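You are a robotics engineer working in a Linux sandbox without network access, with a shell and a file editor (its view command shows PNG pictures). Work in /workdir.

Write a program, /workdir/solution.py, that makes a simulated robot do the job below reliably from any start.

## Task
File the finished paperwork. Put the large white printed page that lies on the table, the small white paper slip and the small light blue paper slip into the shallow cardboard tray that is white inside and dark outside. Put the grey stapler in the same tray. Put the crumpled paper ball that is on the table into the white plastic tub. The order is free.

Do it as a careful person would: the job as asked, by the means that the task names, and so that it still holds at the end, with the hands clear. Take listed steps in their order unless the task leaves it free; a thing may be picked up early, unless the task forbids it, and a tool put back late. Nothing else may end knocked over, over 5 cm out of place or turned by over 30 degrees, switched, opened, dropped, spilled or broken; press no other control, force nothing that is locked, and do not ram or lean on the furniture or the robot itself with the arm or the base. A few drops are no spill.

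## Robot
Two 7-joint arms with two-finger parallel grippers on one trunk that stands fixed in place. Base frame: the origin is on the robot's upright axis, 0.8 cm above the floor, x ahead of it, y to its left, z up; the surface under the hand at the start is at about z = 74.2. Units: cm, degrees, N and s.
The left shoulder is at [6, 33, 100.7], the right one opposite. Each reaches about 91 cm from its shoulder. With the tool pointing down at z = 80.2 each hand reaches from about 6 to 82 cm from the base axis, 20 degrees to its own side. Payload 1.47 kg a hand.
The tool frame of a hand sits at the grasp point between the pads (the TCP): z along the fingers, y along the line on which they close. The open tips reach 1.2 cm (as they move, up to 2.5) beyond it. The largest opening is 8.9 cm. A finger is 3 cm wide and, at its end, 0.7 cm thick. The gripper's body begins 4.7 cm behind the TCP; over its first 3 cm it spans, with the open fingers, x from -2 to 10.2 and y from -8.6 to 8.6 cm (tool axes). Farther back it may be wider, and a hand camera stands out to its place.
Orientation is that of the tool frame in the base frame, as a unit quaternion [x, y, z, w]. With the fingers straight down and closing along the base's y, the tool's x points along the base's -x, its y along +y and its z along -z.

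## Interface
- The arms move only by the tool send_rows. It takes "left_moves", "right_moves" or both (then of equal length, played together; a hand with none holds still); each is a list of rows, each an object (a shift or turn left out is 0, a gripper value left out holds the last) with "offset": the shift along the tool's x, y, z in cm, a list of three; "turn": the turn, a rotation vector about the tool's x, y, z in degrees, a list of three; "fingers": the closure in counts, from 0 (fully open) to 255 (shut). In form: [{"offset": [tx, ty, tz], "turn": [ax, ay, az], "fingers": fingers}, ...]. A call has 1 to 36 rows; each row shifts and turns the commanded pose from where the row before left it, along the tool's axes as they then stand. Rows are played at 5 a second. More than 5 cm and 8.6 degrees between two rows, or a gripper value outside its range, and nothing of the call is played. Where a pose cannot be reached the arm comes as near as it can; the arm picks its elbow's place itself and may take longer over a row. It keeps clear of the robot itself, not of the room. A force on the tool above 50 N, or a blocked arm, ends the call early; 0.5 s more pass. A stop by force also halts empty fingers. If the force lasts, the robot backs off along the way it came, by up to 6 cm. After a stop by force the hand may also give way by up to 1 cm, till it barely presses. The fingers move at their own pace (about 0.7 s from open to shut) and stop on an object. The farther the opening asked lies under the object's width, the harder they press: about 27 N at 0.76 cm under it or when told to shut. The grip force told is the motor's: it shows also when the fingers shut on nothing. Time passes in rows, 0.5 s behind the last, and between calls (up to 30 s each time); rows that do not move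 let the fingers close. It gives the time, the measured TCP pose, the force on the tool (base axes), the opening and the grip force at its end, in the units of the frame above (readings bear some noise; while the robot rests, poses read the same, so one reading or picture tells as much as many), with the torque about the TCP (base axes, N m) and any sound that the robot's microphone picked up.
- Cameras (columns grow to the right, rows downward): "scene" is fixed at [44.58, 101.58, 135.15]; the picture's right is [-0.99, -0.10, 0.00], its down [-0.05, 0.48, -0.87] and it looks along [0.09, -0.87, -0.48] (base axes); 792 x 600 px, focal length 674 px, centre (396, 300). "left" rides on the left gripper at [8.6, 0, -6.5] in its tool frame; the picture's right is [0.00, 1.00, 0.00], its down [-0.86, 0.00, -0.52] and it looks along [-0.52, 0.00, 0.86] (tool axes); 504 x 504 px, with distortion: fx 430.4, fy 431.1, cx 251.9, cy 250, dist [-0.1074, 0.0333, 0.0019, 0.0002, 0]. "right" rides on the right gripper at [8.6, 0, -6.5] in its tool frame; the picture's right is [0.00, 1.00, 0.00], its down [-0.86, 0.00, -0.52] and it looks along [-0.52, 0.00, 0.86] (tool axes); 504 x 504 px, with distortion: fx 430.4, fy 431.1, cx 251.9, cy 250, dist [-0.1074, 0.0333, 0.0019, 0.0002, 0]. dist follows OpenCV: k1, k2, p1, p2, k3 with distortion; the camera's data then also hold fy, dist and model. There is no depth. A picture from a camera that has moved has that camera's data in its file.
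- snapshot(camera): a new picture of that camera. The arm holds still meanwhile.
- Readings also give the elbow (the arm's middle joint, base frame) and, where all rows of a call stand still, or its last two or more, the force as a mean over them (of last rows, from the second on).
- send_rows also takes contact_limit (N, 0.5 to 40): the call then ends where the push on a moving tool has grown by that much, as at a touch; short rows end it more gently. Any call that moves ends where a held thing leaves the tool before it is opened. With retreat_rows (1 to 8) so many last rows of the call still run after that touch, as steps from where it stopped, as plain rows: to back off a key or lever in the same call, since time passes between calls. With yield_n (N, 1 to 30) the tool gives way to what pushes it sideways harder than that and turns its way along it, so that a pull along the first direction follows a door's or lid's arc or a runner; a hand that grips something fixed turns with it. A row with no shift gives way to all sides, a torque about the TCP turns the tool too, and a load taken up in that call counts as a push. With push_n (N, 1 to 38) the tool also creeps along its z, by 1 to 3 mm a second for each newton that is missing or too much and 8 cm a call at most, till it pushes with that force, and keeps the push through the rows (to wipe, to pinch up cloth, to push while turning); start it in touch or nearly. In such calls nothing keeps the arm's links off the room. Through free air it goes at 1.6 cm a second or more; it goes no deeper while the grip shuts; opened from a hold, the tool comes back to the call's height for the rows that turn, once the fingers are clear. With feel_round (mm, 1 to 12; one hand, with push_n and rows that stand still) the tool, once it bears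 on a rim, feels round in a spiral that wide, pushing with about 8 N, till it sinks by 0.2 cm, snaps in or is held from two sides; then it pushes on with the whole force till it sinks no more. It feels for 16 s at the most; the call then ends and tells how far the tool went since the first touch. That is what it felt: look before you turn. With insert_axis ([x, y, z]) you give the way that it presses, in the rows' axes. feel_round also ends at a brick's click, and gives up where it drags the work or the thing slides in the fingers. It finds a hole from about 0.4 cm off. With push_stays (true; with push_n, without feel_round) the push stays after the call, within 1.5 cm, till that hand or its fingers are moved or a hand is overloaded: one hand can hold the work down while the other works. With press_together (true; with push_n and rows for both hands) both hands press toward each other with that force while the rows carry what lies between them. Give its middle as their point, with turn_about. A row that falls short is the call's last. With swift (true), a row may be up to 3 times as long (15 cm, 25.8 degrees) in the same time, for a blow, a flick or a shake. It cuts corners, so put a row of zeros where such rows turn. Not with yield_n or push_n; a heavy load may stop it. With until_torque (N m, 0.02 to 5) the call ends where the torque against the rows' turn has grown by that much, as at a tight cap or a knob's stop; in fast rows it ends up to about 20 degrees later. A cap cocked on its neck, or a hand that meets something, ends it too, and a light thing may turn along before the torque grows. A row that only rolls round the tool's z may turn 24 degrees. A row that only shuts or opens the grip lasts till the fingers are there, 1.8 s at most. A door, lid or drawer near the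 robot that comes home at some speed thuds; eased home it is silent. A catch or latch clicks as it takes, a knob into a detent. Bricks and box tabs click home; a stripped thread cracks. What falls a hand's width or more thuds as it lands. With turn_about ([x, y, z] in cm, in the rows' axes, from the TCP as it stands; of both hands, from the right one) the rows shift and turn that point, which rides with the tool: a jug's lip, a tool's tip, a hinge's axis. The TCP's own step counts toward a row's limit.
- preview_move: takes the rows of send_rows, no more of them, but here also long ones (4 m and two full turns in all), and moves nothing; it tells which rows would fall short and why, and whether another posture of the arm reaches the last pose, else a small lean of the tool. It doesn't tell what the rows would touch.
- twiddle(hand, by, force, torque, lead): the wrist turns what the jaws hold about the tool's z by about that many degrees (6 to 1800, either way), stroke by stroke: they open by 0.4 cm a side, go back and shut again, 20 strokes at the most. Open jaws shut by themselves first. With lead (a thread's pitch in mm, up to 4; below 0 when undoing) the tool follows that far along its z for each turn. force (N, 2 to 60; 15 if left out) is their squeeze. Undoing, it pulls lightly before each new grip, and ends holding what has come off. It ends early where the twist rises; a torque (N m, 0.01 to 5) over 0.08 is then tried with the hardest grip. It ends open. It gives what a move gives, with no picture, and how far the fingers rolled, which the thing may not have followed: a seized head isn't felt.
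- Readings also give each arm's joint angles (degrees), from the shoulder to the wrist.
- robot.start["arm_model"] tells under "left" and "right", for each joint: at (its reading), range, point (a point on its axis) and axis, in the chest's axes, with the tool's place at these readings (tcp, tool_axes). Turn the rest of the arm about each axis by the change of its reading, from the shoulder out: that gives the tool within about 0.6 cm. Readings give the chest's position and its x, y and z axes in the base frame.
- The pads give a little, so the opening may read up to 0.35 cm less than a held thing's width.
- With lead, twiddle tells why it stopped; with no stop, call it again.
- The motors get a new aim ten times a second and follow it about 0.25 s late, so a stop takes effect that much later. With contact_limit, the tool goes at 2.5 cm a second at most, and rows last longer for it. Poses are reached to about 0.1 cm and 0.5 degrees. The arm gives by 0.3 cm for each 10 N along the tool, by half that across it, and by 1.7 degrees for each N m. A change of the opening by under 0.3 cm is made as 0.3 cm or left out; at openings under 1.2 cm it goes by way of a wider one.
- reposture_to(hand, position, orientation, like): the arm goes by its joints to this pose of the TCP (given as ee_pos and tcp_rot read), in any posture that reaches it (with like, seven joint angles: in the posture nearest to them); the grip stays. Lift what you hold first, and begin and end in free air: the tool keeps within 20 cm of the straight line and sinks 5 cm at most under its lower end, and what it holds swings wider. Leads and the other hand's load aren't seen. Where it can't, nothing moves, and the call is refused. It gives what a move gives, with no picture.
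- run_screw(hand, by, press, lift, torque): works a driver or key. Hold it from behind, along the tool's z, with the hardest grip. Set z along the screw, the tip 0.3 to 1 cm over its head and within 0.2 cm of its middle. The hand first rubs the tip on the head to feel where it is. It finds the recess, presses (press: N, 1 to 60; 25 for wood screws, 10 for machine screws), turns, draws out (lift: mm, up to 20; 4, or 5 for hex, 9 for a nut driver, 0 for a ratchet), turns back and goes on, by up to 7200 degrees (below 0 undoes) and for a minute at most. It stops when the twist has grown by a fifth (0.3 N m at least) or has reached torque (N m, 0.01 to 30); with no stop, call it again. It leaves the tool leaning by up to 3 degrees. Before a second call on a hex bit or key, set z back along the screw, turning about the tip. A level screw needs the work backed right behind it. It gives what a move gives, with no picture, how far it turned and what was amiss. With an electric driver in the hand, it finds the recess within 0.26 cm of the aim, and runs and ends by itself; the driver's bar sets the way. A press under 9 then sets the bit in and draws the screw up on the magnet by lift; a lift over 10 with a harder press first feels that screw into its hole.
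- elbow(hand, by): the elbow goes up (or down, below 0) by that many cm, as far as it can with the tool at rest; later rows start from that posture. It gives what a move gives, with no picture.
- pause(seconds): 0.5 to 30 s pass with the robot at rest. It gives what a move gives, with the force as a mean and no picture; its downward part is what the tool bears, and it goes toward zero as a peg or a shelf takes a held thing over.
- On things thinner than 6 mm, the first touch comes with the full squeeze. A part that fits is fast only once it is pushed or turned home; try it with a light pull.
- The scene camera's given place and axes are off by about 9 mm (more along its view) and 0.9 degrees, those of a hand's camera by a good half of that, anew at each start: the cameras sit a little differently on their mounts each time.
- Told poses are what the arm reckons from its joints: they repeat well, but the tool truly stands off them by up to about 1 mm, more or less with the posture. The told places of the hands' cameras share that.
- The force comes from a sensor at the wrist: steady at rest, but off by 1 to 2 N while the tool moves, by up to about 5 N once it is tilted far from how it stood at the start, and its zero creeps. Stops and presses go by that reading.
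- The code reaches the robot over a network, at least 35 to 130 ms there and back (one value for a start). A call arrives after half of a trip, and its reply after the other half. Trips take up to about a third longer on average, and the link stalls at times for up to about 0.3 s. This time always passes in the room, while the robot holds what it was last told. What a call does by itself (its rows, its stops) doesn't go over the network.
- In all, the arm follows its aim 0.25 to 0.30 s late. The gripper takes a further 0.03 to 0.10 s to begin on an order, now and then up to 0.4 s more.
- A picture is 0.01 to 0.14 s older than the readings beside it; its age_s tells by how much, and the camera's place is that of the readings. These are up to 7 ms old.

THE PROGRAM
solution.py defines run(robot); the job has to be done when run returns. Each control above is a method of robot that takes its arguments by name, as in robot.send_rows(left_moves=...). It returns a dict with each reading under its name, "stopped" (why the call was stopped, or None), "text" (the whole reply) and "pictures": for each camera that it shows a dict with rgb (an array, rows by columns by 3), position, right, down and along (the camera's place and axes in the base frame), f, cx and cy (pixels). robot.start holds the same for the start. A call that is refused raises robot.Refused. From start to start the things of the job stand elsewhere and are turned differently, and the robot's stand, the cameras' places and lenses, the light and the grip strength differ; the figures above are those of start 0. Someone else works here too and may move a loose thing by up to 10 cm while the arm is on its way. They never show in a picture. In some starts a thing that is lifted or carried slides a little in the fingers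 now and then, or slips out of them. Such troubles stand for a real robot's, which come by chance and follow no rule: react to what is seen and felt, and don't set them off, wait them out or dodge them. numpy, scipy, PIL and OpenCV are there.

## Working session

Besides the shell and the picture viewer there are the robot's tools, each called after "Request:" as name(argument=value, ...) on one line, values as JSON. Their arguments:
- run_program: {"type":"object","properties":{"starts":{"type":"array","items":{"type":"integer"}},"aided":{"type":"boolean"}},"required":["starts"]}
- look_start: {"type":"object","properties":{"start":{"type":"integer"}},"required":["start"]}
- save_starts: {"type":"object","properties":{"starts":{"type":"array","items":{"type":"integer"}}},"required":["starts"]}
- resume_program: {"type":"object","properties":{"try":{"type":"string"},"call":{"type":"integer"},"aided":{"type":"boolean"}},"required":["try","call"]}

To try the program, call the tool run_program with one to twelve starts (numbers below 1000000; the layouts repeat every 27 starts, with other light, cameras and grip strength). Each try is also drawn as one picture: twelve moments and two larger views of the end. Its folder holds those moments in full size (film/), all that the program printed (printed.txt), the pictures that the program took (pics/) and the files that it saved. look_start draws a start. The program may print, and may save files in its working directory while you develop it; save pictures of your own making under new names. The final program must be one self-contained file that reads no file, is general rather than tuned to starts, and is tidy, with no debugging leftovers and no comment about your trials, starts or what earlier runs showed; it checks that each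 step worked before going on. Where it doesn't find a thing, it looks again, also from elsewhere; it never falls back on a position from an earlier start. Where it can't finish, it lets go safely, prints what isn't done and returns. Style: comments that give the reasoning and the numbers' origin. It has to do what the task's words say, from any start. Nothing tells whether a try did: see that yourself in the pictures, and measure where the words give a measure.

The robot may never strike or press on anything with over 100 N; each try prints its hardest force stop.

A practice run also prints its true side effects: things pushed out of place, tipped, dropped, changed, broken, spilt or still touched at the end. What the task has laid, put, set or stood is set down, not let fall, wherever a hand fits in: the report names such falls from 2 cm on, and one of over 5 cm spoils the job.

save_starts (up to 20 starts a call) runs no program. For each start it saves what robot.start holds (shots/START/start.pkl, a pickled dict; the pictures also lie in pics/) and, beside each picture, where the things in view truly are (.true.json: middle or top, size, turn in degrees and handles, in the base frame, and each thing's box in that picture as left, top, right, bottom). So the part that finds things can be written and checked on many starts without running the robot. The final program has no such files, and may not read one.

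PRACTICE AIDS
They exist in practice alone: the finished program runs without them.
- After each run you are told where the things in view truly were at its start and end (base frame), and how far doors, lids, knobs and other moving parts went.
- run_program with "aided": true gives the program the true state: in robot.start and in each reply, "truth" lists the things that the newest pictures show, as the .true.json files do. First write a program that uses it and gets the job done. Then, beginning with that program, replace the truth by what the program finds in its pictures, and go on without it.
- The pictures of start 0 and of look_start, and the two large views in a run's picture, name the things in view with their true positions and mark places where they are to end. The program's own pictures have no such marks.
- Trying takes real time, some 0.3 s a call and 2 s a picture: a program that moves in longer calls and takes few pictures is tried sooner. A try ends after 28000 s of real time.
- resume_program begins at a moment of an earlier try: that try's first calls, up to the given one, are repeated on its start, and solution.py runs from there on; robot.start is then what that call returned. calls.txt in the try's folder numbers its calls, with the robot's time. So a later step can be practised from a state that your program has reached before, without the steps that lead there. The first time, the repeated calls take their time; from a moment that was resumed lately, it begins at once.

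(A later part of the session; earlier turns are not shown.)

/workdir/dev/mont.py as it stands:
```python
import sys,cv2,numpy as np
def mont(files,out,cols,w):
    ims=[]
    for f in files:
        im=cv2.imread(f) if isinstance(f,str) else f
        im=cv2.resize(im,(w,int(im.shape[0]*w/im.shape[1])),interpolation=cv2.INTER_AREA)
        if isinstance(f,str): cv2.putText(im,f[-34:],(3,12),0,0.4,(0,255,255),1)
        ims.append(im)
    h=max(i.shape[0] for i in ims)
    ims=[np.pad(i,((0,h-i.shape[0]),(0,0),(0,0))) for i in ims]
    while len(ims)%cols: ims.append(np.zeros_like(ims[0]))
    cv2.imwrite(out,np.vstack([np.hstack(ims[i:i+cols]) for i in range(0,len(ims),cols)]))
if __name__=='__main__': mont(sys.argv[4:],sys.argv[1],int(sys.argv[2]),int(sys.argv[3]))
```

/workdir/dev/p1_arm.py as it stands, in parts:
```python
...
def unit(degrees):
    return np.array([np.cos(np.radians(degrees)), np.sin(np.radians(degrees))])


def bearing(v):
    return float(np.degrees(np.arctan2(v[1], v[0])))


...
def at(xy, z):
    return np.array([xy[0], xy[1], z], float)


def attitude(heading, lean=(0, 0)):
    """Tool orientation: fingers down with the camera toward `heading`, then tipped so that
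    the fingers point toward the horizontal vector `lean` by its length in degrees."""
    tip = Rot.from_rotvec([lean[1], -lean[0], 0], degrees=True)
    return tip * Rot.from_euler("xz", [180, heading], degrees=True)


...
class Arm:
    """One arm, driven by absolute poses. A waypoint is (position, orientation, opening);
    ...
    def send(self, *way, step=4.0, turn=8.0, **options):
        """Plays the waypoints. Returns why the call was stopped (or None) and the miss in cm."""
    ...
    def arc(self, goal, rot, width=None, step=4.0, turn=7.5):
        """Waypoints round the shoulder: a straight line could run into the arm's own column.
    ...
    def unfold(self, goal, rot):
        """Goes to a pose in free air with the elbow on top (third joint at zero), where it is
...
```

```bash
cd /workdir; uniq runs/007_start22/printed.txt | cut -c1-200 | sed 's/  */ /g' | head -72; python3 dev/mont.py dev/o.jpg 4 480 $(ls runs/007_start22/pics/*scene.png | sed -n '3,14p;16,19p')
```

```text
 left 0.0 [ 35.9 15.69 110.94] [-180. 0. 0.] 8.89 [0. 0. 0.] [ 64. -28. -25. 117. -12. 89. -138.] [ 4. 43. 129.] 
 right 0.0 [ 36.8 -13.37 110.31] [180. 0. 0.] 8.89 [0. 0. 0.] [ 58. -23. -20. 116. -8. 86. -140.] [ 4. -40. 130.] 
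 left 3.5 [ 40.01 40.07 115.06] [10. 0. -0.] 8.89 [-0.5 0.1 0.4] [-11. -23. -1. 109. -0. 94. -1.] [ -0. 32. 130.] 
 right 7.2 [ 45.05 -25.04 110.02] [0. 0. 0.] 8.89 [ 0.2 0. -0.1] [ 14. -15. -2. 111. -0. 84. 12.] [ 4. -34. 130.] 
 right 9.9 [ 41.96 -22.07 76.74] [-2. 0. 0.] 8.89 [ 0.1 0.6 -0.1] [ 15. 6. 2. 149. -0. 25. 19.] [ 14. -31. 129.] 
 right 11.3 [ 41.98 -22.06 76.5 ] [-2. 0. -0.] 8.89 [-1.1 -0.1 5. ] [ 15. 7. 2. 149. -1. 24. 19.] [ 14. -31. 129.] 
 right 17.7 [ 34. -57.33 76.5 ] [-2. -0. 0.] 8.92 [0.3 1.7 6. ] [-14. 7. -26. 149. 7. 25. -44.] [ 14. -37. 129.] 
 right 19.1 [ 33.85 -57.25 86.39] [-2. -0. 0.] 8.89 [ 0.1 0. -0.1] [-14. -11. -27. 146. -8. 44. -33.] [ 4. -35. 130.] 
 first printed page [28.0, -57.1, 75.2] [[39.5, -39.8, 75.2], [18.0, -38.9, 75.1], [16.4, -74.4, 75.4], [38.0, -75.4, 75.4]] 75.4 1.0
 right 22.9 [ 15.03 -56.82 83.75] [-92. 58. -2.] 2.96 [0.3 1.4 1.4] [-42. -38. -79. 169. 24. 45. -39.] [-10. -25. 124.] 
 right 25.9 [ 18.21 -56.92 75.13] [-92. 58. -2.] 3.2 [-14.8 5. 18.4] [ -4. -46. -114. 166. 27. 22. -51.] [-17. -36. 119.] 
 right 27.1 [ 19.38 -56.81 76.88] [-92. 58. -2.] 2.96 [-0.1 1.4 1.1] [ -8. -45. -106. 169. 29. 22. -48.] [-16. -35. 120.] stopped in row 4 (right hand): the held thing left the tool; th
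 first printed page [28.4, -57.2, 75.3] [[40.0, -39.9, 75.2], [18.5, -38.9, 75.6], [16.9, -74.4, 76.1], [38.4, -75.4, 75.4]] 76.3 1.0
 right 29.1 [ 18.17 -56.86 77.34] [-92. 58. -2.] 0.16 [0.1 1.5 1.2] [ -12. -43. -105. 169. 28. 26. -48.] [-15. -34. 121.] 
 first printed page [28.3, -57.1, 75.5] [[39.8, -39.8, 75.2], [18.3, -38.9, 76.7], [16.9, -74.4, 77.1], [38.3, -75.4, 75.4]] 77.5 1.0
 right 31.4 [ 23.71 -57.11 87.35] [-92. 30. -1.] 0.16 [0.2 0.8 0.4] [-45. -39. -27. 171. 20. 33. 8.] [ -6. -24. 126.] 
 first printed page [30.4, -57.3, 79.8] [[40.5, -39.9, 75.2], [23.5, -39.1, 87.0], [22.5, -74.7, 87.5], [38.8, -75.5, 75.2]] 87.6 0.79
 right 35.0 [ 34.95 -57.42 102.68] [-92. 0. -0.] 0.16 [-0.1 0.1 0. ] [-46. -20. 5. 127. 2. 73. 50.] [ 3. -29. 130.] 
 first printed page [34.6, -57.5, 92.1] [[34.3, -40.1, 80.8], [33.1, -39.6, 102.4], [33.5, -74.9, 103.4], [33.9, -75.5, 81.8]] 103.4 0.07
 right 41.2 [ 70.83 -19.65 102.86] [-91. -0. -0.] 0.16 [ 0.2 -0.2 -0.3] [ 4. 49. 22. 36. -17. 97. 108.] [ 31. -29. 116.] 
 first printed page [70.8, -19.7, 92.4] [[71.7, -2.2, 81.1], [71.6, -1.7, 102.7], [71.3, -37.2, 103.6], [70.6, -37.8, 82.1]] 103.6 0.04
 right 43.4 [ 70.79 -19.72 96.83] [-91. 0. -0.] 0.16 [ 0.2 -0.1 0. ] [ -0. 44. 22. 56. -16. 82. 109.] [ 30. -31. 119.] 
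 first printed page [70.9, -19.8, 86.3] [[71.8, -2.2, 75.4], [69.6, -1.8, 96.7], [72.6, -37.2, 97.5], [73.2, -37.6, 76.0]] 97.5 0.09
 right 44.9 [ 67.53 -19.5 94.96] [-91. 5. 0.] 0.16 [ 0.3 0.4 -0.4] [ -7. 31. 27. 82. -16. 66. 112.] [ 25. -33. 123.] 
 first printed page [68.0, -19.5, 84.8] [[72.7, -2.0, 75.4], [67.8, -1.5, 95.0], [67.9, -37.1, 95.5], [71.2, -37.6, 75.7]] 95.5 0.29
 right 46.9 [ 64.39 -19.63 91.01] [-91. 10. -0.] 0.16 [ 0.3 0.3 -0.1] [ -9. 23. 26. 102. -17. 49. 115.] [ 22. -33. 126.] 
 first printed page [68.8, -19.7, 82.0] [[77.1, -2.2, 75.4], [63.7, -1.7, 90.6], [63.9, -37.2, 91.7], [76.3, -37.8, 75.7]] 91.7 0.62
 right 48.8 [ 62.43 -19.45 85.82] [-91. 20. -1.] 0.16 [0.1 0.3 0. ] [ -6. 20. 21. 119. -27. 26. 126.] [ 21. -33. 127.] 
 first printed page [69.1, -19.6, 78.8] [[79.4, -2.2, 75.4], [62.1, -1.4, 85.4], [61.3, -37.0, 86.3], [78.0, -37.8, 75.8]] 86.3 0.82
 right 50.7 [ 61.55 -19.42 80.61] [-91. 32. -0.] 0.16 [0. 0.5 0.5] [ 15. 24. -7. 124. -69. 3. 169.] [ 22. -29. 125.] 
 first printed page [70.3, -19.5, 76.5] [[81.4, -2.0, 75.4], [60.9, -1.4, 79.7], [60.3, -36.9, 80.9], [80.4, -37.6, 75.9]] 80.9 0.96
 right 52.1 [ 62.51 -19.48 81.32] [-91. 32. -1.] 2.47 [0.2 0.9 0.3] [ 12. 24. -4. 123. -64. 4. 164.] [ 22. -30. 125.] 
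 first printed page [70.3, -19.5, 76.6] [[81.4, -2.0, 75.4], [61.0, -1.5, 80.1], [60.2, -37.0, 80.5], [80.4, -37.6, 75.9]] 81.0 0.96
 right 54.6 [ 58.51 -19.51 85.23] [-91. 32. -1.] 2.47 [0.4 0.4 0.2] [ 11. 12. -0. 132. -58. 7. 158.] [ 17. -31. 128.] 
 first printed page [70.1, -19.5, 75.6] [[81.4, -2.0, 75.4], [59.8, -1.4, 75.4], [58.8, -37.0, 76.0], [80.4, -37.6, 75.9]] 76.0 1.0
 right 56.0 [ 54.46 -19.26 92.25] [-91. 32. -0.] 2.47 [0.3 0.9 0.3] [ 9. -4. 6. 141. -34. 14. 137.] [ 9. -32. 130.] 
 first printed page [70.1, -19.5, 75.6] [[81.4, -2.0, 75.4], [59.8, -1.4, 75.4], [58.8, -37.0, 76.0], [80.4, -37.6, 75.9]] 76.0 1.0
 right 58.9 [40.72 4.04 78.28] [-93. 0. -0.] 2.0 [ 0.3 -0.1 0. ] [ 30. 24. 17. 120. -11. 38. 148.] [ 20. -23. 125.] 
 right 60.3 [40.71 4. 77.79] [-93. 0. -0.] 2.0 [-0.4 -0.6 3.8] [ 31. 25. 17. 120. -12. 37. 148.] [ 20. -23. 125.] 
 right 68.1 [ 33.51 -47.1 77.82] [-92. 0. 0.] 1.95 [0.2 1.4 4.9] [-10. -7. -19. 162. -5. 25. 68.] [ 7. -35. 130.] 
 right 71.6 [ 23.09 -57.3 77.82] [-92. 0. -0.] 2.0 [ 1.5 -0.3 4.2] [-25. -10. -32. 164. -12. 25. 46.] [ 4. -35. 130.] 
 right 73.0 [ 22.99 -57.11 87.63] [-92. 0. -0.] 2.0 [ 0.2 -0.1 -0.4] [-30. -30. -26. 159. -17. 50. 50.] [ -4. -30. 128.] 
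 loose job slip [22.9, -57.2, 75.2] [[17.6, -60.8, 74.8], [28.0, -61.1, 75.2], [28.3, -53.7, 75.2], [17.8, -53.4, 74.8]] 75.4 1.0
 right 75.5 [ 15.44 -56.8 83.87] [-92. 58. -2.] 2.99 [0. 1.4 1.4] [-40. -58. -92. 170. -11. 42. -13.] [-17. -21. 116.] 
 right 78.5 [ 18.96 -56.92 75.19] [-92. 58. -2.] 3.12 [-1.9 1.3 8.8] [ -11. -59. -121. 168. -14. 18. -22.] [-21. -32. 114.] 
 right 80.2 [ 18.95 -56.9 78.37] [-92. 58. -2.] 2.99 [0. 1.2 1.2] [ -19. -57. -111. 171. -14. 23. -16.] [-20. -29. 115.] 
 loose job slip [23.8, -57.3, 76.0] [[18.4, -60.8, 76.7], [28.8, -61.1, 75.2], [29.1, -53.8, 75.2], [18.7, -53.4, 76.8]] 76.9 1.0
 right 82.1 [ 18.14 -56.97 77.39] [-92. 58. -2.] 0.16 [-0.1 1.5 1.3] [ -18. -57. -114. 169. -15. 24. -19.] [-20. -30. 115.] 
 loose job slip [23.5, -57.3, 75.7] [[18.4, -60.8, 77.0], [28.6, -61.1, 75.2], [28.8, -53.7, 75.2], [18.7, -53.4, 77.0]] 77.1 1.0
 right 84.0 [ 24.91 -56.96 85.5 ] [-92. 58. -2.] 0.16 [0.3 1.7 0.8] [-20. -60. -90. 176. -9. 20. -1.] [-20. -29. 116.] 
 right 91.3 [ 67.53 -11.74 87.57] [-91. 38. -1.] 0.16 [0.3 1.1 0.5] [ 166. -31. -142. 108. -80. 28. 173.] [ 25. -34. 124.] 
 loose job slip [70.7, -12.0, 82.7] [[67.8, -15.6, 87.1], [72.9, -15.7, 78.0], [73.1, -8.3, 78.0], [68.0, -8.2, 87.2]] 87.2 0.52
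 right 94.0 [ 67.63 -11.59 79.52] [-91. 34. -0.] 0.16 [0. 0.8 0.6] [ 175. -39. -154. 105. -82. 23. 176.] [ 28. -32. 120.] 
 loose job slip [72.1, -11.8, 76.5] [[67.8, -15.4, 78.9], [77.1, -15.5, 75.6], [77.2, -8.1, 75.5], [67.8, -8.1, 79.0]] 79.0 0.95
 right 95.6 [ 67.61 -11.58 79.51] [-91. 34. -0.] 1.56 [0.1 0.9 0.6] [ 175. -39. -154. 105. -82. 23. 176.] [ 28. -33. 120.] 
 loose job slip [73.1, -11.8, 76.6] [[67.9, -15.4, 77.5], [78.2, -15.5, 75.5], [78.3, -8.2, 75.5], [68.0, -8.0, 77.6]] 77.7 1.0
 right 97.5 [ 65.14 -11.61 81.47] [-91. 34. -1.] 2.55 [0.2 0.9 0.4] [ 175. -33. -154. 110. -79. 22. 176.] [ 26. -32. 123.] 
 loose job slip [73.0, -11.8, 75.6] [[67.7, -15.4, 75.6], [78.2, -15.5, 75.6], [78.3, -8.1, 75.5], [67.8, -8.0, 75.5]] 75.6 1.0
 right 98.8 [ 60.6 -11.52 92.19] [-91. 35. -1.] 2.55 [0.5 0.3 0. ] [ 154. -16. -130. 122. -63. 28. 163.] [ 18. -34. 128.] 
 loose job slip [73.0, -11.8, 75.6] [[67.7, -15.4, 75.6], [78.2, -15.5, 75.6], [78.3, -8.1, 75.5], [67.8, -8.0, 75.5]] 75.6 1.0
 right 101.8 [65.67 3.07 90.3 ] [-26. 10. 2.] 1.95 [-0.1 0.4 0.2] [175. -72. -95. 65. -79. 87. 86.] [ 34. -30. 109.] 
 right 103.3 [65.81 3.06 89.56] [-26. 10. 2.] 1.95 [0.3 0.1 0.1] [175. -72. -96. 65. -80. 86. 86.] [ 34. -30. 109.] 
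 right 111.1 [ 33.73 -19.13 83.29] [-92. 0. -0.] 1.95 [ 0.1 0.1 -0.2] [100. -60. -74. 154. -63. 70. 165.] [ 15. -56. 117.] 
 right 118.9 [ 23.75 -63.53 77.72] [-92. 0. -0.] 1.95 [ 2.6 -0.1 3.4] [ 28. -66. -91. 146. -77. 69. 83.] [-15. -50. 113.] 
 right 119.7 [ 22.28 -63.52 77.73] [-92. 0. -0.] 1.95 [ 2.1 -0.3 3.5] [ 24. -66. -90. 148. -77. 69. 81.] [-16. -49. 113.] 
 right 121.2 [ 22.18 -63.47 87.56] [-92. 0. -0.] 1.95 [ 0.5 -0.2 -0.3] [ 19. -65. -72. 145. -61. 80. 77.] [-17. -46. 115.] 
 loose order slip [66.7, 9.4, 75.3] [[63.0, 14.7, 75.2], [63.0, 4.2, 75.2], [70.4, 4.2, 75.2], [70.4, 14.7, 75.2]] 75.3 1.0
 right 123.5 [ 15.46 -56.76 83.83] [-92. 58. -2.] 2.96 [0. 1.3 1.2] [ -47. -98. -108. 166. -57. 65. 21.] [-17. -15. 95.] 
 right 126.5 [ 18.85 -56.86 75.16] [-92. 58. -2.] 2.99 [-3.5 2.2 6.1] [ -38. -97. -129. 162. -76. 54. 19.] [-19. -19. 94.] 
 right 128.2 [ 18.97 -56.94 78.4 ] [-92. 58. -2.] 2.96 [0.3 1.2 1.1] [ -39. -97. -123. 164. -72. 56. 23.] [-19. -18. 94.] 
 loose order slip [66.7, 9.4, 75.3] [[63.0, 14.7, 75.2], [63.0, 4.2, 75.2], [70.4, 4.2, 75.2], [70.4, 14.7, 75.2]] 75.3 1.0
 right 130.1 [ 18.2 -56.87 77.4 ] [-92. 58. -2.] 0.0 [0.2 1.2 1.3] [ -40. -97. -125. 164. -72. 57. 20.] [-19. -18. 94.] 
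```

View /workdir/dev/o.jpg

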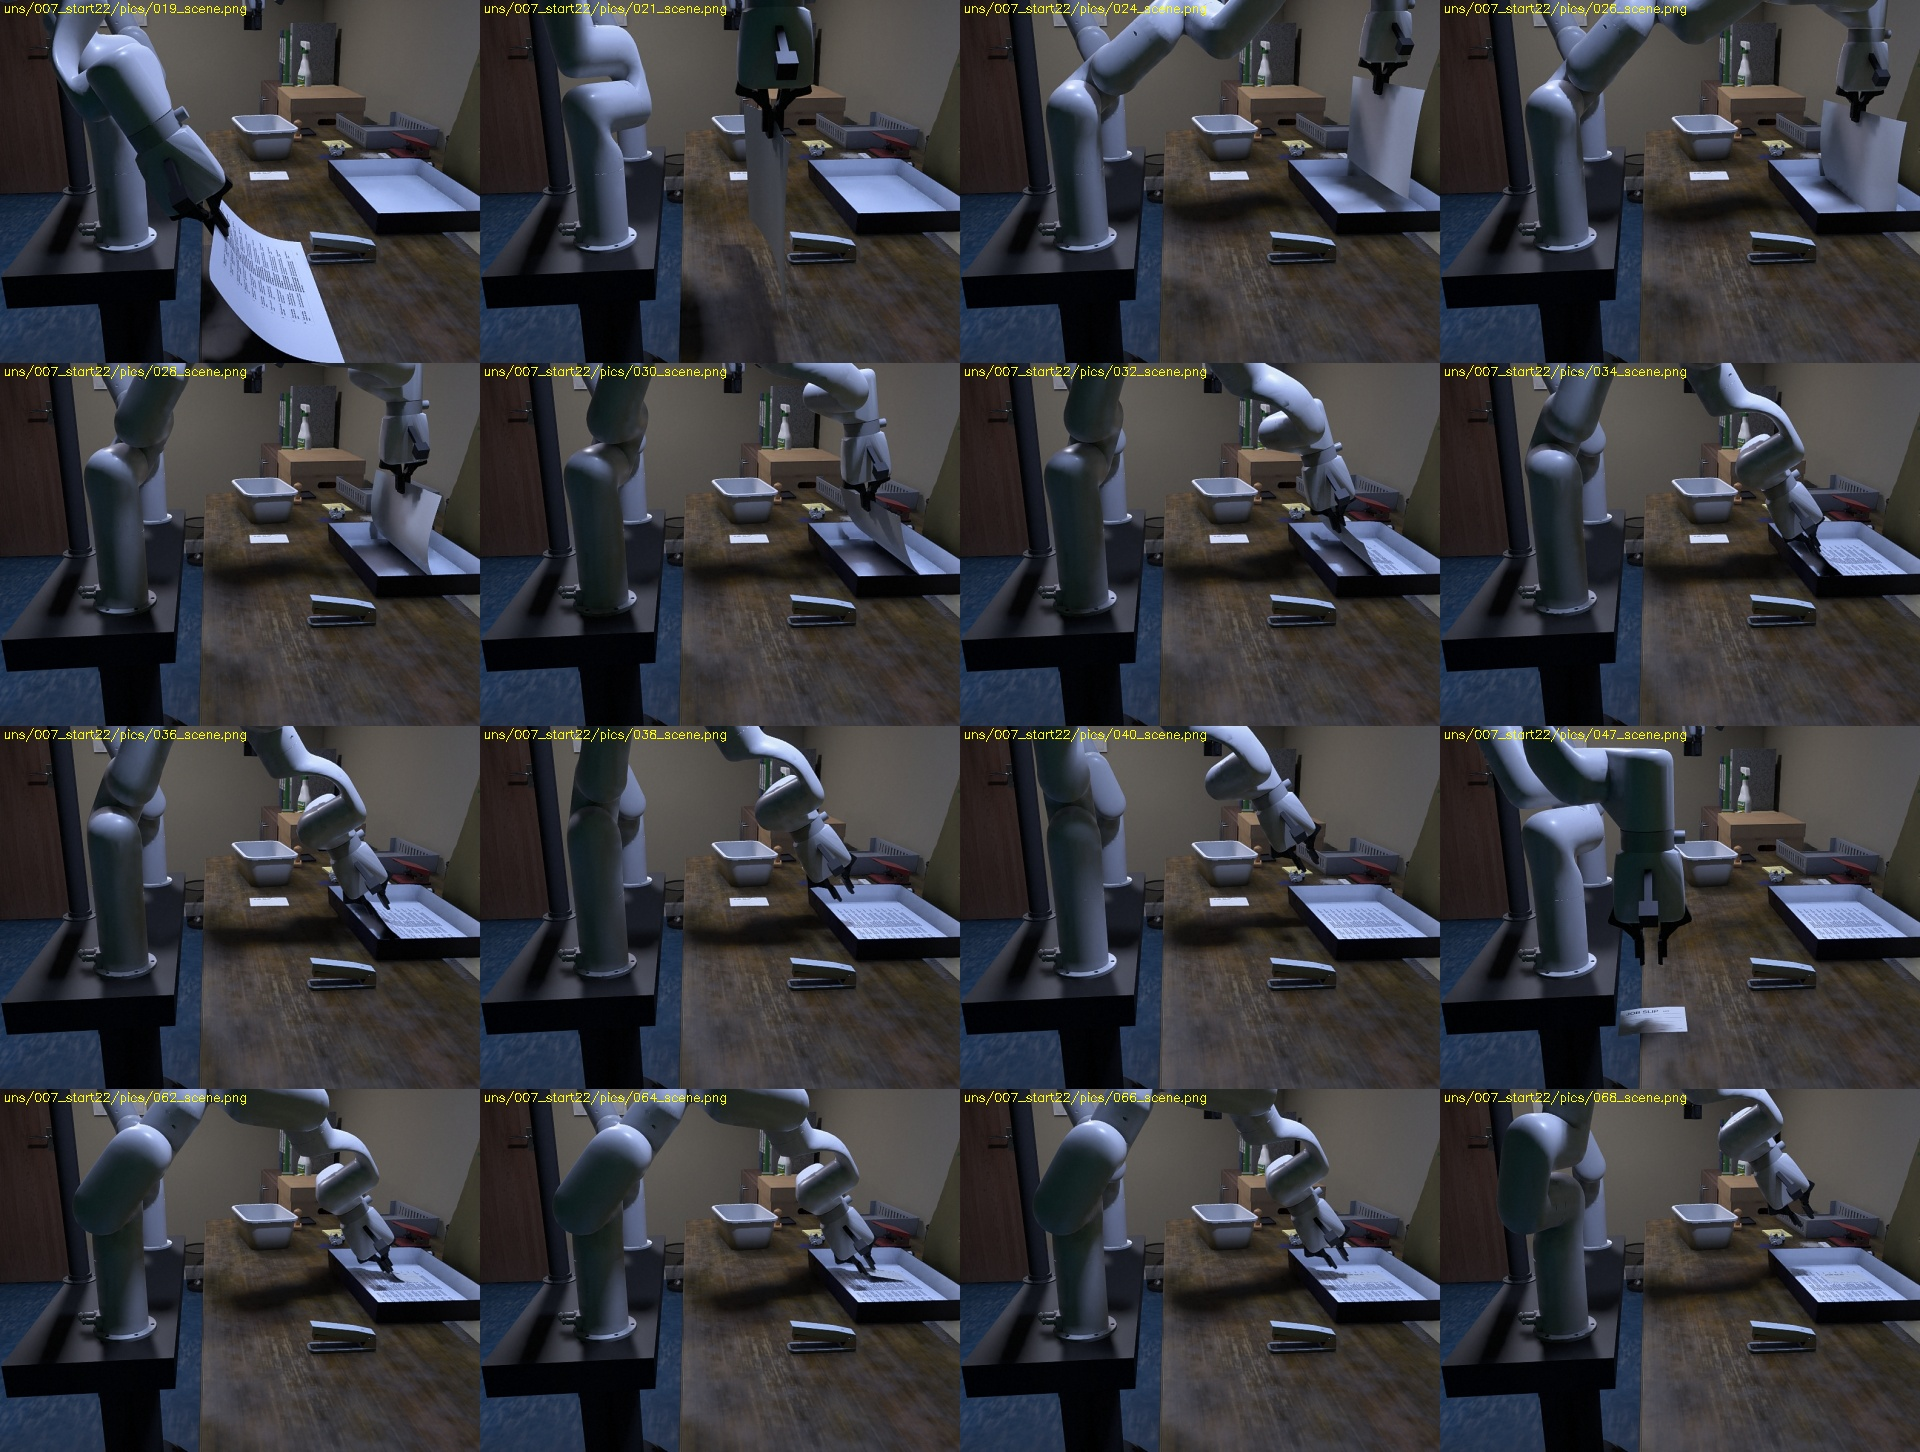

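```bash
cd /workdir; cat > dev/e6.py <<'E'
import json
def run(robot):
    L,R=Arm(robot,'left'),Arm(robot,'right')
    T={}; log=[]
    def upd(rep):
        for t in rep.get('truth',[]): T[t['name']+(' floor' if 'top' in t else '')]=t
    upd(robot.start)
    def vp(xy,d,h,tilt=31.2):
        r=attitude(h,tilt*unit(h)); return at(xy,75)-r.apply(np.array([8.6,0,-6.5])+d*np.array([-.517,0,.856])),r
    def look(a,tag,*v,unf=False):
        if unf: a.unfold(*vp(*v))
        else: print(tag,a.send(*a.arc(*vp(*v))))
        upd(robot.snapshot(camera=a.side)); log.append((tag,dict(T)))
    def close(a,name,d):
        xy=np.array(T[name]['centre'][:2]); look(a,name,xy,d,bearing(xy-a.shoulder[:2]))
    look(L,'G',(42,35),54,60,unf=True)
    look(R,'C',(45,-10),52,100,unf=True)
    look(R,'D',(35,-25),38,10,0)
    look(R,'B',(62,-22),55,10)
    look(R,'A',(42,-55),52,-90)
    look(L,'H',(45,15),40,-20,5)
    look(L,'E',(48,5),50,-90)
    look(L,'F',(62,18),50,-15)
    close(L,'paper ball',28)
    close(L,'loose order slip',28)
    close(R,'stapler',30)
    look(R,'station',(30,-57),42,-45)
    json.dump(log,open('log.json','w'))
E
cat dev/p1_arm.py dev/e6.py > solution.py
```

```text
(no output)
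```

Request:
run_program(starts=[27,30,34,47], aided=true)

```text
start 27: the program ran to its end; ended at 33 s after 24 calls; force stops 0; side effects: none; picture: runs/008_start27/film.png
truly, at the start (base frame, cm): first printed page middle [36.6, -31.3, 74.7], its own corners [[49.6, -15.0, 74.7], [28.2, -12.2, 74.7], [23.7, -47.5, 75.0], [45.1, -50.3, 74.8]], 100% lying open; cardboard tray top [69.5, -32.0, 75.0], turned 173.0 degrees; loose job slip middle [43.6, -5.9, 74.7], its own corners [[37.8, -8.8, 74.7], [48.2, -10.3, 74.7], [49.3, -3.0, 74.7], [38.9, -1.5, 74.7]], 100% lying open; loose order slip middle [70.1, -2.9, 74.7], its own corners [[66.9, 2.7, 74.7], [65.9, -7.8, 74.7], [73.3, -8.5, 74.7], [74.3, 2.0, 74.7]], 100% lying open; stapler middle [44.4, -58.3, 75.5], turned -97.0 degrees; paper ball middle [52.2, -5.9, 76.7], turned 18.0 degrees; white tub middle [43.1, 22.1, 79.7], turned -164.0 degrees
truly, at the end (base frame, cm): first printed page middle [36.6, -31.3, 74.7], its own corners [[49.6, -15.0, 74.7], [28.2, -12.2, 74.7], [23.7, -47.5, 75.0], [45.1, -50.3, 74.8]], 100% lying open; cardboard tray top [69.5, -32.0, 75.0], turned 173.0 degrees; loose job slip middle [43.6, -5.9, 74.7], its own corners [[37.8, -8.8, 74.7], [48.2, -10.3, 74.7], [49.3, -3.0, 74.7], [38.9, -1.5, 74.7]], 100% lying open; loose order slip middle [70.1, -2.9, 74.7], its own corners [[66.9, 2.7, 74.7], [65.9, -7.8, 74.7], [73.3, -8.5, 74.7], [74.3, 2.0, 74.7]], 100% lying open; stapler middle [44.4, -58.3, 75.5], turned -97.0 degrees; paper ball middle [52.2, -5.9, 76.7], turned 18.0 degrees; white tub middle [43.1, 22.1, 79.7], turned -164.0 degrees; eraser middle [82.9, 3.7, 75.2], turned -97.0 degrees; marker pen middle [85.5, -8.7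, 75.6], turned -172.0 degrees; punch lever middle [92.4, 6.6, 80.2], turned to -0.0 degrees (shut 0.0, open 17.0); slip pad middle [74.6, 22.8, 75.1], turned -92.0 degrees; hole punch middle [92.5, 6.6, 76.7], turned -95.0 degrees; stapler arm middle [44.3, -58.3, 78.6], turned to -0.0 degrees (shut 0.0, open 5.0); staple carrier middle [44.3, -58.3, 77.4], turned to -0.0 degrees (shut 0.0, open 10.0); cardboard tray middle [69.9, -31.2, 77.1], turned 173.0 degrees; pen pot middle [97.2, -12.6, 79.6], turned 173.0 degrees
truly, parts that move: stapler arm turns from 0 (shut) to 5 (open) degrees: -0 at the start, -0 to -0 on the way, -0 at the end; staple carrier turns from 0 (shut) to 10 (open) degrees: -0 at the start, -0 to -0 on the way, -0 at the end; staple magazine slides from 0 (shut) to 60 (open) mm: 0 at the start, 0 to 0 on the way, 0 at the end; punch lever turns from 0 (shut) to 17 (open) degrees: -0 at the start, -0 to -0 on the way, -0 at the end
   left 0.0 [ 38.3    8.29 116.15] [180.  -0.   0.] 8.9 [0. 0. 0.] [  40.  -11.   -2.   96.   -0.   95. -142.] [  6.  33. 130.]  
   right 0.0 [ 33.09 -20.95 114.67] [180.   0.   0.] 8.9 [0. 0. 0.] [  68.  -38.  -26.  116.  -16.   99. -136.] [  3. -47. 127.]  
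   left 5.2 [ 39.98  31.53 118.98] [60. 16. 27.] 8.9 [-0.3 -0.2  0.3] [ 24. -31.   0. 116. -31.  92.  82.] [ -4.  37. 128.]  
   right 7.3 [ 45.75 -14.04 116.99] [100.  -6.  31.] 8.9 [0.3 0.1 0. ] [  8.  -9.   0.  99.  31.  91. -91.] [  7. -33. 130.]  
   right 10.6 [ 45.97 -22.98 100.96] [10.  0. -0.] 8.9 [0.1 0.  0.1] [ -1. -13.  14. 123.   3.  69.   1.] [  4. -32. 130.]  
D (None, array([ 0.09181356,  0.10188223, -0.068     ]))
   right 12.5 [ 57.99 -22.88 120.11] [10. 31.  5.] 8.9 [-0.1  0.2 -0.7] [ -2. -12.  11. 103.   3.  57.  -0.] [  5. -32. 130.]  
B (None, array([-0.01622448, -0.17578962,  0.12425259]))
   right 16.0 [ 42.02 -50.99 116.92] [-90.   0. -31.] 8.9 [-0.4  0.   0.6] [-28. -22.  14. 112. -25.  82.  78.] [  1. -29. 130.]  
A (None, array([ 0.02      , -0.04176255, -0.0657121 ]))
   left 19.1 [ 54.12  11.79 103.61] [-20.   5.  -1.] 8.9 [ 0.2  0.5 -0.1] [ 36.   5. -12. 100.   1.  70.   3.] [ 13.  29. 129.]  
H (None, array([ 0.08360411,  0.07897913, -0.0772823 ]))
   left 22.1 [ 47.91   9.13 114.97] [-90.   0. -31.] 8.9 [-0.2  0.  -0.8] [ 33.  -9. -16. 104.  28.  76. -77.] [  7.  34. 130.]  
E (None, array([-0.09      ,  0.08065305, -0.01568856]))
   left 25.0 [ 58.16  18.97 114.94] [-15.  30.  -8.] 8.9 [-0.2 -0.4 -0.4] [ 25. -11.  -9. 111.  -2.  49.   2.] [  6.  34. 131.]  
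F (None, array([ 0.0713688 , -0.07804811, -0.04568856]))
   left 27.5 [49.13 -3.13 92.88] [-40.  24. -20.] 8.9 [ 0.2  0.3 -0.6] [ 36.   5.   4. 131.  -2.  13.   2.] [ 12.  28. 129.]  
paper ball (None, array([ 0.00723867,  0.17899168, -0.1054296 ]))
   left 29.2 [66.58 -1.06 93.06] [-29.  27. -16.] 8.9 [ 0.1  0.5 -0.4] [29. 27.  0. 99.  0. 22. -0.] [ 22.  24. 124.]  
loose order slip (None, array([-0.01019763, -0.12570835,  0.0745704 ]))
   right 31.6 [ 41.11 -56.04  94.93] [-33.  26. -17.] 8.9 [-0.2  0.   0. ] [-16. -27. -20. 157. -23.  18.  17.] [ -3. -32. 129.]  
stapler (None, array([ 0.07123184,  0.0454384 , -0.05545314]))
   right 33.3 [ 27.08 -54.16 106.95] [-45.  22. -22.] 8.9 [-0.1  0.   0. ] [-26. -66. -12. 156. -20.  59.  17.] [-17. -23. 117.]  
station (None, array([-0.06351165, -0.01648835, -0.03559439]))

start 30: the program ran to its end; ended at 35 s after 24 calls; force stops 0; side effects: none; picture: runs/008_start30/film.png
truly, at the start (base frame, cm): first printed page middle [36.9, -18.9, 75.2], its own corners [[46.7, -0.6, 75.2], [25.1, -1.7, 75.2], [27.1, -37.3, 75.6], [48.6, -36.1, 75.4]], 100% lying open; cardboard tray top [69.4, -13.7, 75.5], turned -176.0 degrees; loose job slip middle [39.1, 7.3, 75.3], its own corners [[34.0, 3.4, 75.2], [44.5, 3.8, 75.2], [44.2, 11.2, 75.2], [33.7, 10.8, 75.2]], 100% lying open; loose order slip middle [64.6, 15.0, 75.3], its own corners [[60.5, 19.9, 75.2], [61.4, 9.5, 75.2], [68.8, 10.1, 75.2], [67.9, 20.6, 75.2]], 100% lying open; stapler middle [49.4, -44.1, 76.0], turned -86.0 degrees; paper ball middle [53.4, 9.8, 77.2], turned -177.0 degrees; white tub middle [42.5, 28.6, 80.2], turned 82.0 degrees
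truly, at the end (base frame, cm): first printed page middle [36.9, -18.9, 75.2], its own corners [[46.7, -0.6, 75.2], [25.1, -1.7, 75.2], [27.1, -37.3, 75.6], [48.6, -36.1, 75.4]], 100% lying open; cardboard tray top [69.4, -13.7, 75.5], turned -176.0 degrees; loose job slip middle [39.1, 7.3, 75.3], its own corners [[34.0, 3.4, 75.2], [44.5, 3.8, 75.2], [44.2, 11.2, 75.2], [33.7, 10.8, 75.2]], 100% lying open; loose order slip middle [64.6, 15.0, 75.3], its own corners [[60.5, 19.9, 75.2], [61.4, 9.5, 75.2], [68.8, 10.1, 75.2], [67.9, 20.6, 75.2]], 100% lying open; stapler middle [49.4, -44.1, 76.0], turned -86.0 degrees; paper ball middle [53.4, 9.8, 77.2], turned -177.0 degrees; white tub middle [42.5, 28.6, 80.2], turned 82.0 degrees; eraser middle [76.1, 23.8, 75.8], turned -86.0 degrees; marker pen middle [80.9, 12.1, 76.1], turned -161.0 degrees; punch lever middle [84.9, 28.4, 80.7], turned to -0.0 degrees (shut 0.0, open 17.0); slip pad middle [64.4, 41.1, 75.6], turned -81.0 degrees; hole punch middle [85.0, 28.4, 77.2], turned -84.0 degrees; cardboard tray middle [69.6, -12.8, 77.7], turned -176.0 degrees; stapler arm middle [49.3, -44.1, 79.2], turned to -0.0 degrees (shut 0.0, open 5.0); staple magazine middle [47.7, -44.3, 77.6], slid to 0.0 (shut 0.0, open 6.0); staple carrier middle [49.4, -44.1, 78.0], turned to -0.0 degrees (shut 0.0, open 10.0)
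truly, parts that move: stapler arm turns from 0 (shut) to 5 (open) degrees: -0 at the start, -0 to -0 on the way, -0 at the end; staple carrier turns from 0 (shut) to 10 (open) degrees: -0 at the start, -0 to -0 on the way, -0 at the end; punch lever turns from 0 (shut) to 17 (open) degrees: -0 at the start, -0 to -0 on the way, -0 at the end; staple magazine slides from 0 (shut) to 60 (open) mm: 0 at the start, 0 to 0 on the way, 0 at the end
   left 0.0 [ 36.64  13.81 116.74] [180.   0.  -0.] 8.88 [0. 0. 0.] [  52.  -20.  -15.  103.   -5.   96. -142.] [  4.  38. 130.]  
   right 0.0 [ 34.84 -17.91 115.54] [180.   0.   0.] 8.88 [0. 0. 0.] [  61.  -30.  -22.  111.  -11.   97. -140.] [  3. -43. 128.]  
   left 5.3 [ 40.01  31.51 119.03] [60. 16. 27.] 8.88 [-0.4  0.4 -0.1] [ 24. -31.   0. 115. -31.  92.  82.] [ -4.  37. 129.]  
   right 7.3 [ 45.76 -13.93 117.01] [100.  -5.  31.] 8.88 [ 0.1 -0.1 -0.4] [ 10.  -9.  -1.  99.  31.  90. -91.] [  7. -33. 130.]  
   right 10.9 [ 45.77 -23.12 100.93] [10. -0.  0.] 8.88 [ 0.   0.2 -0.3] [  0. -13.  13. 123.   3.  70.   1.] [  4. -32. 130.]  
D (None, array([-0.10818644, -0.03811777, -0.098     ]))
   right 12.9 [ 58.  -22.6 120.1] [10. 31.  5.] 8.88 [ 0.2  0.4 -0.2] [ -1. -12.  11. 103.   2.  57.  -0.] [  5. -32. 130.]  
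B (None, array([-0.00622448,  0.10421038,  0.11425259]))
   right 16.6 [ 41.99 -50.98 116.89] [-90.   0. -31.] 8.88 [-0.1 -0.2 -0.1] [-29. -22.  15. 112. -24.  82.  77.] [  1. -29. 130.]  
A (None, array([-0.01      , -0.03176255, -0.0957121 ]))
   left 19.8 [ 53.95  11.68 103.6 ] [-20.   5.  -2.] 8.88 [0.1 0.7 0.4] [ 35.   5. -12. 101.   0.  69.   4.] [ 13.  29. 129.]  
H (None, array([-0.08639589, -0.03102087, -0.0872823 ]))
   left 22.8 [ 47.95   9.09 114.99] [-90.  -0. -31.] 8.88 [ 0.2  0.6 -0.3] [ 33.  -8. -15. 102.  28.  77. -77.] [  8.  34. 130.]  
E (None, array([-0.05      ,  0.04065305,  0.00431144]))
   left 25.9 [ 58.17  19.05 114.94] [-15.  30.  -8.] 8.88 [ 0.   0.5 -0.4] [ 24. -11.  -8. 111.  -2.  49.   2.] [  6.  34. 131.]  
F (None, array([ 0.0813688 ,  0.00195189, -0.04568856]))
   left 28.1 [49.77 11.62 92.88] [-26.  28. -14.] 8.88 [-0.1  0.2  0. ] [ 29.  -9.  -3. 147.  -1.  10.   0.] [  7.  33. 131.]  
paper ball (None, array([-0.01665665,  0.0518168 , -0.1054296 ]))
   left 29.7 [60.83 16.27 93.08] [-17.  30.  -9.] 8.88 [0.2 0.7 0. ] [ 24.   6.  -6. 129.   2.  14.  -2.] [ 14.  30. 129.]  
loose order slip (None, array([0.07550795, 0.08898749, 0.0945704 ]))
   right 32.7 [ 45.59 -43.13  94.96] [-14.  30.  -8.] 8.88 [ 0.5 -0.1 -0.3] [ -4. -29. -13. 159. -16.  18.  12.] [ -4. -34. 129.]  
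stapler (None, array([ 0.08972125, -0.02716438, -0.02545314]))
   right 35.0 [ 27.03 -54.12 106.89] [-45.  22. -22.] 8.88 [ 0.1 -0.4 -0.4] [-27. -66. -12. 157. -19.  58.  16.] [-16. -23. 117.]  
station (None, array([-0.11351165,  0.02351165, -0.09559439]))

start 34: the program ran to its end; ended at 35 s after 24 calls; force stops 0; side effects: none; picture: runs/008_start34/film.png
truly, at the start (base frame, cm): first printed page middle [35.5, -24.3, 74.2], its own corners [[45.6, -6.0, 74.2], [24.0, -6.9, 74.2], [25.4, -42.5, 74.5], [47.0, -41.6, 74.3]], 100% lying open; cardboard tray top [68.0, -19.5, 74.5], turned -177.0 degrees; loose job slip middle [38.1, 1.9, 74.2], its own corners [[32.9, -1.9, 74.2], [43.4, -1.7, 74.2], [43.3, 5.7, 74.2], [32.8, 5.5, 74.2]], 100% lying open; loose order slip middle [63.8, 9.3, 74.2], its own corners [[59.7, 14.2, 74.2], [60.4, 3.8, 74.2], [67.8, 4.3, 74.2], [67.1, 14.8, 74.2]], 100% lying open; stapler middle [47.6, -49.7, 75.0], turned -87.0 degrees; paper ball middle [64.2, 21.2, 76.2], turned 35.0 degrees; white tub middle [31.1, 27.6, 79.2], turned -21.0 degrees
truly, at the end (base frame, cm): first printed page middle [35.5, -24.3, 74.2], its own corners [[45.6, -6.0, 74.2], [24.0, -6.9, 74.2], [25.4, -42.5, 74.5], [47.0, -41.6, 74.3]], 100% lying open; cardboard tray top [68.0, -19.5, 74.5], turned -177.0 degrees; loose job slip middle [38.1, 1.9, 74.2], its own corners [[32.9, -1.9, 74.2], [43.4, -1.7, 74.2], [43.3, 5.7, 74.2], [32.8, 5.5, 74.2]], 100% lying open; loose order slip middle [63.8, 9.3, 74.2], its own corners [[59.7, 14.2, 74.2], [60.4, 3.8, 74.2], [67.8, 4.3, 74.2], [67.1, 14.8, 74.2]], 100% lying open; stapler middle [47.6, -49.7, 75.0], turned -87.0 degrees; paper ball middle [64.2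, 21.2, 76.2], turned 35.0 degrees; white tub middle [31.1, 27.6, 79.2], turned -21.0 degrees; eraser middle [75.3, 17.9, 74.7], turned -87.0 degrees; marker pen middle [80.0, 6.1, 75.1], turned -162.0 degrees; punch lever middle [84.2, 22.3, 79.7], turned to -0.0 degrees (shut 0.0, open 17.0); slip pad middle [63.9, 35.3, 74.6], turned -82.0 degrees; hole punch middle [84.3, 22.3, 76.2], turned -85.0 degrees; stapler arm middle [47.5, -49.7, 78.1], turned to -0.0 degrees (shut 0.0, open 5.0); cardboard tray middle [68.3, -18.6, 76.6], turned -177.0 degrees; staple magazine middle [45.9, -49.8, 76.6], slid to 0.0 (shut 0.0, open 6.0); staple carrier middle [47.6, -49.7, 76.9], turned to -0.0 degrees (shut 0.0, open 10.0)
truly, parts that move: stapler arm turns from 0 (shut) to 5 (open) degrees: -0 at the start, -0 to -0 on the way, -0 at the end; staple carrier turns from 0 (shut) to 10 (open) degrees: -0 at the start, -0 to -0 on the way, -0 at the end; staple magazine slides from 0 (shut) to 60 (open) mm: 0 at the start, 0 to 0 on the way, 0 at the end; punch lever turns from 0 (shut) to 17 (open) degrees: -0 at the start, -0 to -0 on the way, -0 at the end; ink pad lid turns from 0 (shut) to 178 (open) degrees: 178 at the start, 178 to 178 on the way, 178 at the end
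   left 0.0 [ 36.78  13.31 111.82] [180.   0.   0.] 8.88 [0. 0. 0.] [  50.  -22.  -13.  113.   -5.   88. -143.] [  3.  38. 130.]  
   right 0.0 [ 35.74 -16.09 113.44] [180.   0.   0.] 8.88 [0. 0. 0.] [  63.  -28.  -24.  113.  -11.   93. -139.] [  4. -42. 129.]  
   left 5.3 [ 39.99  31.51 119.  ] [60. 16. 27.] 8.88 [-0.1  0.  -0.1] [ 25. -31.   0. 115. -31.  92.  82.] [ -4.  37. 128.]  
   right 7.4 [ 45.71 -13.92 116.98] [100.  -6.  31.] 8.88 [ 0.5 -0.3 -0.2] [  9.  -9.  -0.  99.  31.  91. -91.] [  7. -33. 131.]  
   right 10.8 [ 45.94 -23.2  100.93] [10.  0.  0.] 8.88 [ 0.  -0.1 -0.1] [ -0. -13.  13. 123.   3.  69.   1.] [  4. -32. 130.]  
D (None, array([ 0.06181356, -0.11811777, -0.098     ]))
   right 12.8 [ 58.03 -22.62 120.07] [10. 31.  5.] 8.88 [-0.1  0.4 -0.1] [ -1. -12.  11. 103.   2.  57.  -1.] [  5. -32. 130.]  
B (None, array([0.02377552, 0.08421038, 0.08425259]))
   right 16.6 [ 41.97 -50.99 116.97] [-90.   0. -31.] 8.88 [ 0.1  0.9 -0.8] [-27. -22.  14. 112. -25.  82.  78.] [  1. -29. 130.]  
A (None, array([-0.03      , -0.04176255, -0.0157121 ]))
   left 19.8 [ 54.09  11.75 103.69] [-20.   5.  -2.] 8.88 [-0.1 -0.1 -0.1] [ 36.   5. -12. 101.   1.  69.   3.] [ 13.  29. 129.]  
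H (None, array([0.05360411, 0.03897913, 0.0027177 ]))
   left 22.8 [ 48.     9.01 114.93] [-90.  -0. -31.] 8.88 [ 0.2 -0.2  0.1] [ 34.  -8. -16. 103.  28.  76. -77.] [  7.  34. 130.]  
E (None, array([-7.10542736e-15, -3.93469525e-02, -5.56885555e-02]))
   left 25.9 [ 58.16  19.1  115.01] [-15.  30.  -8.] 8.88 [ 0.1 -0.1  0.1] [ 25. -11.  -9. 111.  -3.  49.   2.] [  6.  34. 130.]  
F (None, array([0.0713688 , 0.05195189, 0.02431144]))
   left 27.9 [60.26 22.11 93.09] [-12.  31.  -6.] 8.88 [ 0.1 -0.4  0. ] [ 22.   3. -11. 133.   2.  12.  -2.] [ 13.  31. 130.]  
paper ball (None, array([0.00279468, 0.11181953, 0.1045704 ]))
   left 29.4 [60.15 10.78 92.98] [-22.  29. -12.] 8.88 [0.8 0.1 0.1] [ 27.   9.  -5. 126.   2.  14.  -1.] [ 15.  29. 129.]  
loose order slip (None, array([ 0.07239479, -0.04528653, -0.0054296 ]))
   right 32.4 [ 43.81 -48.06  94.95] [-22.  29. -12.] 8.88 [-0.7  0.3  0. ] [ -8. -29. -17. 159. -21.  18.  15.] [ -4. -33. 129.]  
stapler (None, array([-0.05406843,  0.14167496, -0.03545314]))
   right 34.4 [ 27.17 -54.15 107.05] [-45.  22. -22.] 8.88 [-0.6  0.  -0.1] [-25. -66. -13. 156. -20.  59.  17.] [-17. -23. 117.]  
station (None, array([ 0.02648835, -0.00648835,  0.06440561]))

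start 47: the program ran to its end; ended at 35 s after 24 calls; force stops 0; side effects: none; picture: runs/008_start47/film.png
truly, at the start (base frame, cm): first printed page middle [39.1, -14.7, 75.8], its own corners [[48.5, 3.9, 75.8], [26.9, 2.2, 75.8], [29.8, -33.2, 76.1], [51.3, -31.5, 76.0]], 100% lying open; cardboard tray top [65.2, -12.5, 76.1], turned 3.0 degrees; loose job slip middle [40.7, 11.6, 75.8], its own corners [[35.7, 7.6, 75.8], [46.2, 8.2, 75.8], [45.8, 15.6, 75.8], [35.3, 15.0, 75.8]], 100% lying open; loose order slip middle [66.1, 20.0, 75.8], its own corners [[61.8, 24.8, 75.8], [63.0, 14.3, 75.8], [70.3, 15.1, 75.8], [69.2, 25.6, 75.8]], 100% lying open; stapler middle [52.3, -39.6, 76.6], turned -85.0 degrees; paper ball middle [59.5, 14.0, 77.8], turned 179.0 degrees; white tub middle [32.8, 36.4, 80.8], turned 134.0 degrees
truly, at the end (base frame, cm): first printed page middle [39.1, -14.7, 75.8], its own corners [[48.5, 3.9, 75.8], [26.9, 2.2, 75.8], [29.8, -33.2, 76.1], [51.3, -31.5, 76.0]], 100% lying open; cardboard tray top [65.2, -12.5, 76.1], turned 3.0 degrees; loose job slip middle [40.7, 11.6, 75.8], its own corners [[35.7, 7.6, 75.8], [46.2, 8.2, 75.8], [45.8, 15.6, 75.8], [35.3, 15.0, 75.8]], 100% lying open; loose order slip middle [66.1, 20.0, 75.8], its own corners [[61.8, 24.8, 75.8], [63.0, 14.3, 75.8], [70.3, 15.1, 75.8], [69.2, 25.6, 75.8]], 100% lying open; stapler middle [52.3, -39.6, 76.6], turned -85.0 degrees; paper ball middle [59.5, 14.0, 77.8], turned 179.0 degrees; white tub middle [32.8, 36.4, 80.8], turned 134.0 degrees; eraser middle [77.3, 29.0, 76.4], turned -85.0 degrees; marker pen middle [82.4, 17.4, 76.7], turned -160.0 degrees; punch lever middle [86.0, 33.8, 81.3], turned to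 -0.0 degrees (shut 0.0, open 17.0); slip pad middle [65.2, 46.0, 76.2], turned -80.0 degrees; hole punch middle [86.1, 33.8, 77.8], turned -83.0 degrees; cardboard tray middle [65.0, -13.3, 78.2], turned 3.0 degrees; rubber stamp middle [52.3, 54.8, 79.7], turned -95.0 degrees; stapler arm middle [52.1, -39.6, 79.8], turned to -0.0 degrees (shut 0.0, open 5.0); staple magazine middle [50.6, -39.7, 78.2], slid to 0.0 (shut 0.0, open 6.0)
truly, parts that move: stapler arm turns from 0 (shut) to 5 (open) degrees: -0 at the start, -0 to -0 on the way, -0 at the end; staple carrier turns from 0 (shut) to 10 (open) degrees: -0 at the start, -0 to -0 on the way, -0 at the end; staple magazine slides from 0 (shut) to 60 (open) mm: 0 at the start, 0 to 0 on the way, 0 at the end; punch lever turns from 0 (shut) to 17 (open) degrees: -0 at the start, -0 to -0 on the way, -0 at the end
   left 0.0 [ 39.94  23.51 108.24] [-180.   -0.   -0.] 8.88 [0. 0. 0.] [  43.  -27.  -21.  121.   -9.   84. -155.] [  1.  40. 129.]  
   right 0.0 [ 36.83 -13.29 115.1 ] [180.   0.   0.] 8.88 [0. 0. 0.] [  59.  -21.  -20.  106.   -7.   94. -140.] [  5. -39. 130.]  
   left 5.5 [ 39.99  31.48 119.  ] [60. 15. 27.] 8.88 [ 0.1  0.2 -0.1] [ 24. -31.   0. 115. -31.  92.  82.] [ -4.  37. 129.]  
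   right 7.3 [ 45.72 -14.03 117.07] [100.  -5.  31.] 8.88 [-0.1 -0.7  0.9] [  9.  -9.  -0.  99.  31.  91. -91.] [  7. -33. 130.]  
   right 10.9 [ 45.89 -23.14 100.92] [10. -0.  0.] 8.88 [0.3 0.  0. ] [ -0. -13.  13. 123.   3.  69.   1.] [  4. -32. 130.]  
D (None, array([ 0.01181356, -0.05811777, -0.108     ]))
   right 12.8 [ 58.06 -22.65 120.06] [10. 31.  5.] 8.88 [-0.2  0.3  0.3] [ -1. -12.  11. 103.   2.  58.  -0.] [  5. -32. 130.]  
B (None, array([0.05377552, 0.05421038, 0.07425259]))
   right 16.3 [ 41.85 -50.88 116.99] [-90.   0. -31.] 8.88 [ 0.4 -0.4 -0.6] [-28. -22.  14. 112. -25.  82.  78.] [  1. -29. 130.]  
A (None, array([-0.15      ,  0.06823745,  0.0042879 ]))
   left 19.6 [ 54.04  11.78 103.6 ] [-20.   5.  -2.] 8.88 [-0.1 -0.2  0.1] [ 36.   5. -12. 101.   1.  69.   3.] [ 13.  29. 129.]  
H (None, array([ 0.00360411,  0.06897913, -0.0872823 ]))
   left 22.5 [ 47.98   9.06 115.04] [-90.  -0. -31.] 8.88 [ 0.  -0.1 -0.4] [ 34.  -8. -16. 103.  28.  77. -77.] [  8.  34. 130.]  
E (None, array([-0.02      ,  0.01065305,  0.05431144]))
   left 25.4 [ 58.05  19.03 114.95] [-15.  30.  -8.] 8.88 [-0.2 -0.2  0. ] [ 24. -11.  -8. 111.  -2.  49.   2.] [  6.  34. 131.]  
F (None, array([-0.0386312 , -0.01804811, -0.03568856]))
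   left 27.4 [55.78 15.34 93.01] [-19.  30. -10.] 8.88 [ 0.   0.4 -0.5] [ 25.  -1.  -6. 139.  -1.  11.   1.] [ 10.  32. 130.]  
paper ball (None, array([ 0.07095895, -0.00586484,  0.0245704 ]))
   left 28.7 [62.28 20.83 93.  ] [-12.  30.  -7.] 8.88 [ 0.  -0.2  0.2] [ 21.   7.  -8. 128.   4.  13.  -3.] [ 14.  31. 129.]  
loose order slip (None, array([ 0.11195054, -0.0199923 ,  0.0145704 ]))
   right 31.9 [ 48.31 -38.95  94.88] [-8. 31. -4.] 8.88 [-0.3  0.5 -0.2] [  2. -24. -11. 156. -13.  16.  10.] [ -1. -34. 130.]  
stapler (None, array([-0.00498919,  0.08268047, -0.10545314]))
   right 34.5 [ 27.11 -54.25 106.95] [-45.  22. -22.] 8.88 [ 0.4  0.1 -0.7] [-27. -65. -12. 156. -18.  58.  15.] [-16. -23. 118.]  
station (None, array([-0.03351165, -0.10648835, -0.03559439]))
```

```bash
cd /workdir; python3 dev/mont.py dev/o.jpg 4 480 $(ls runs/008_start30/pics/*.png | tail -n +4)
```

```text
(no output)
```

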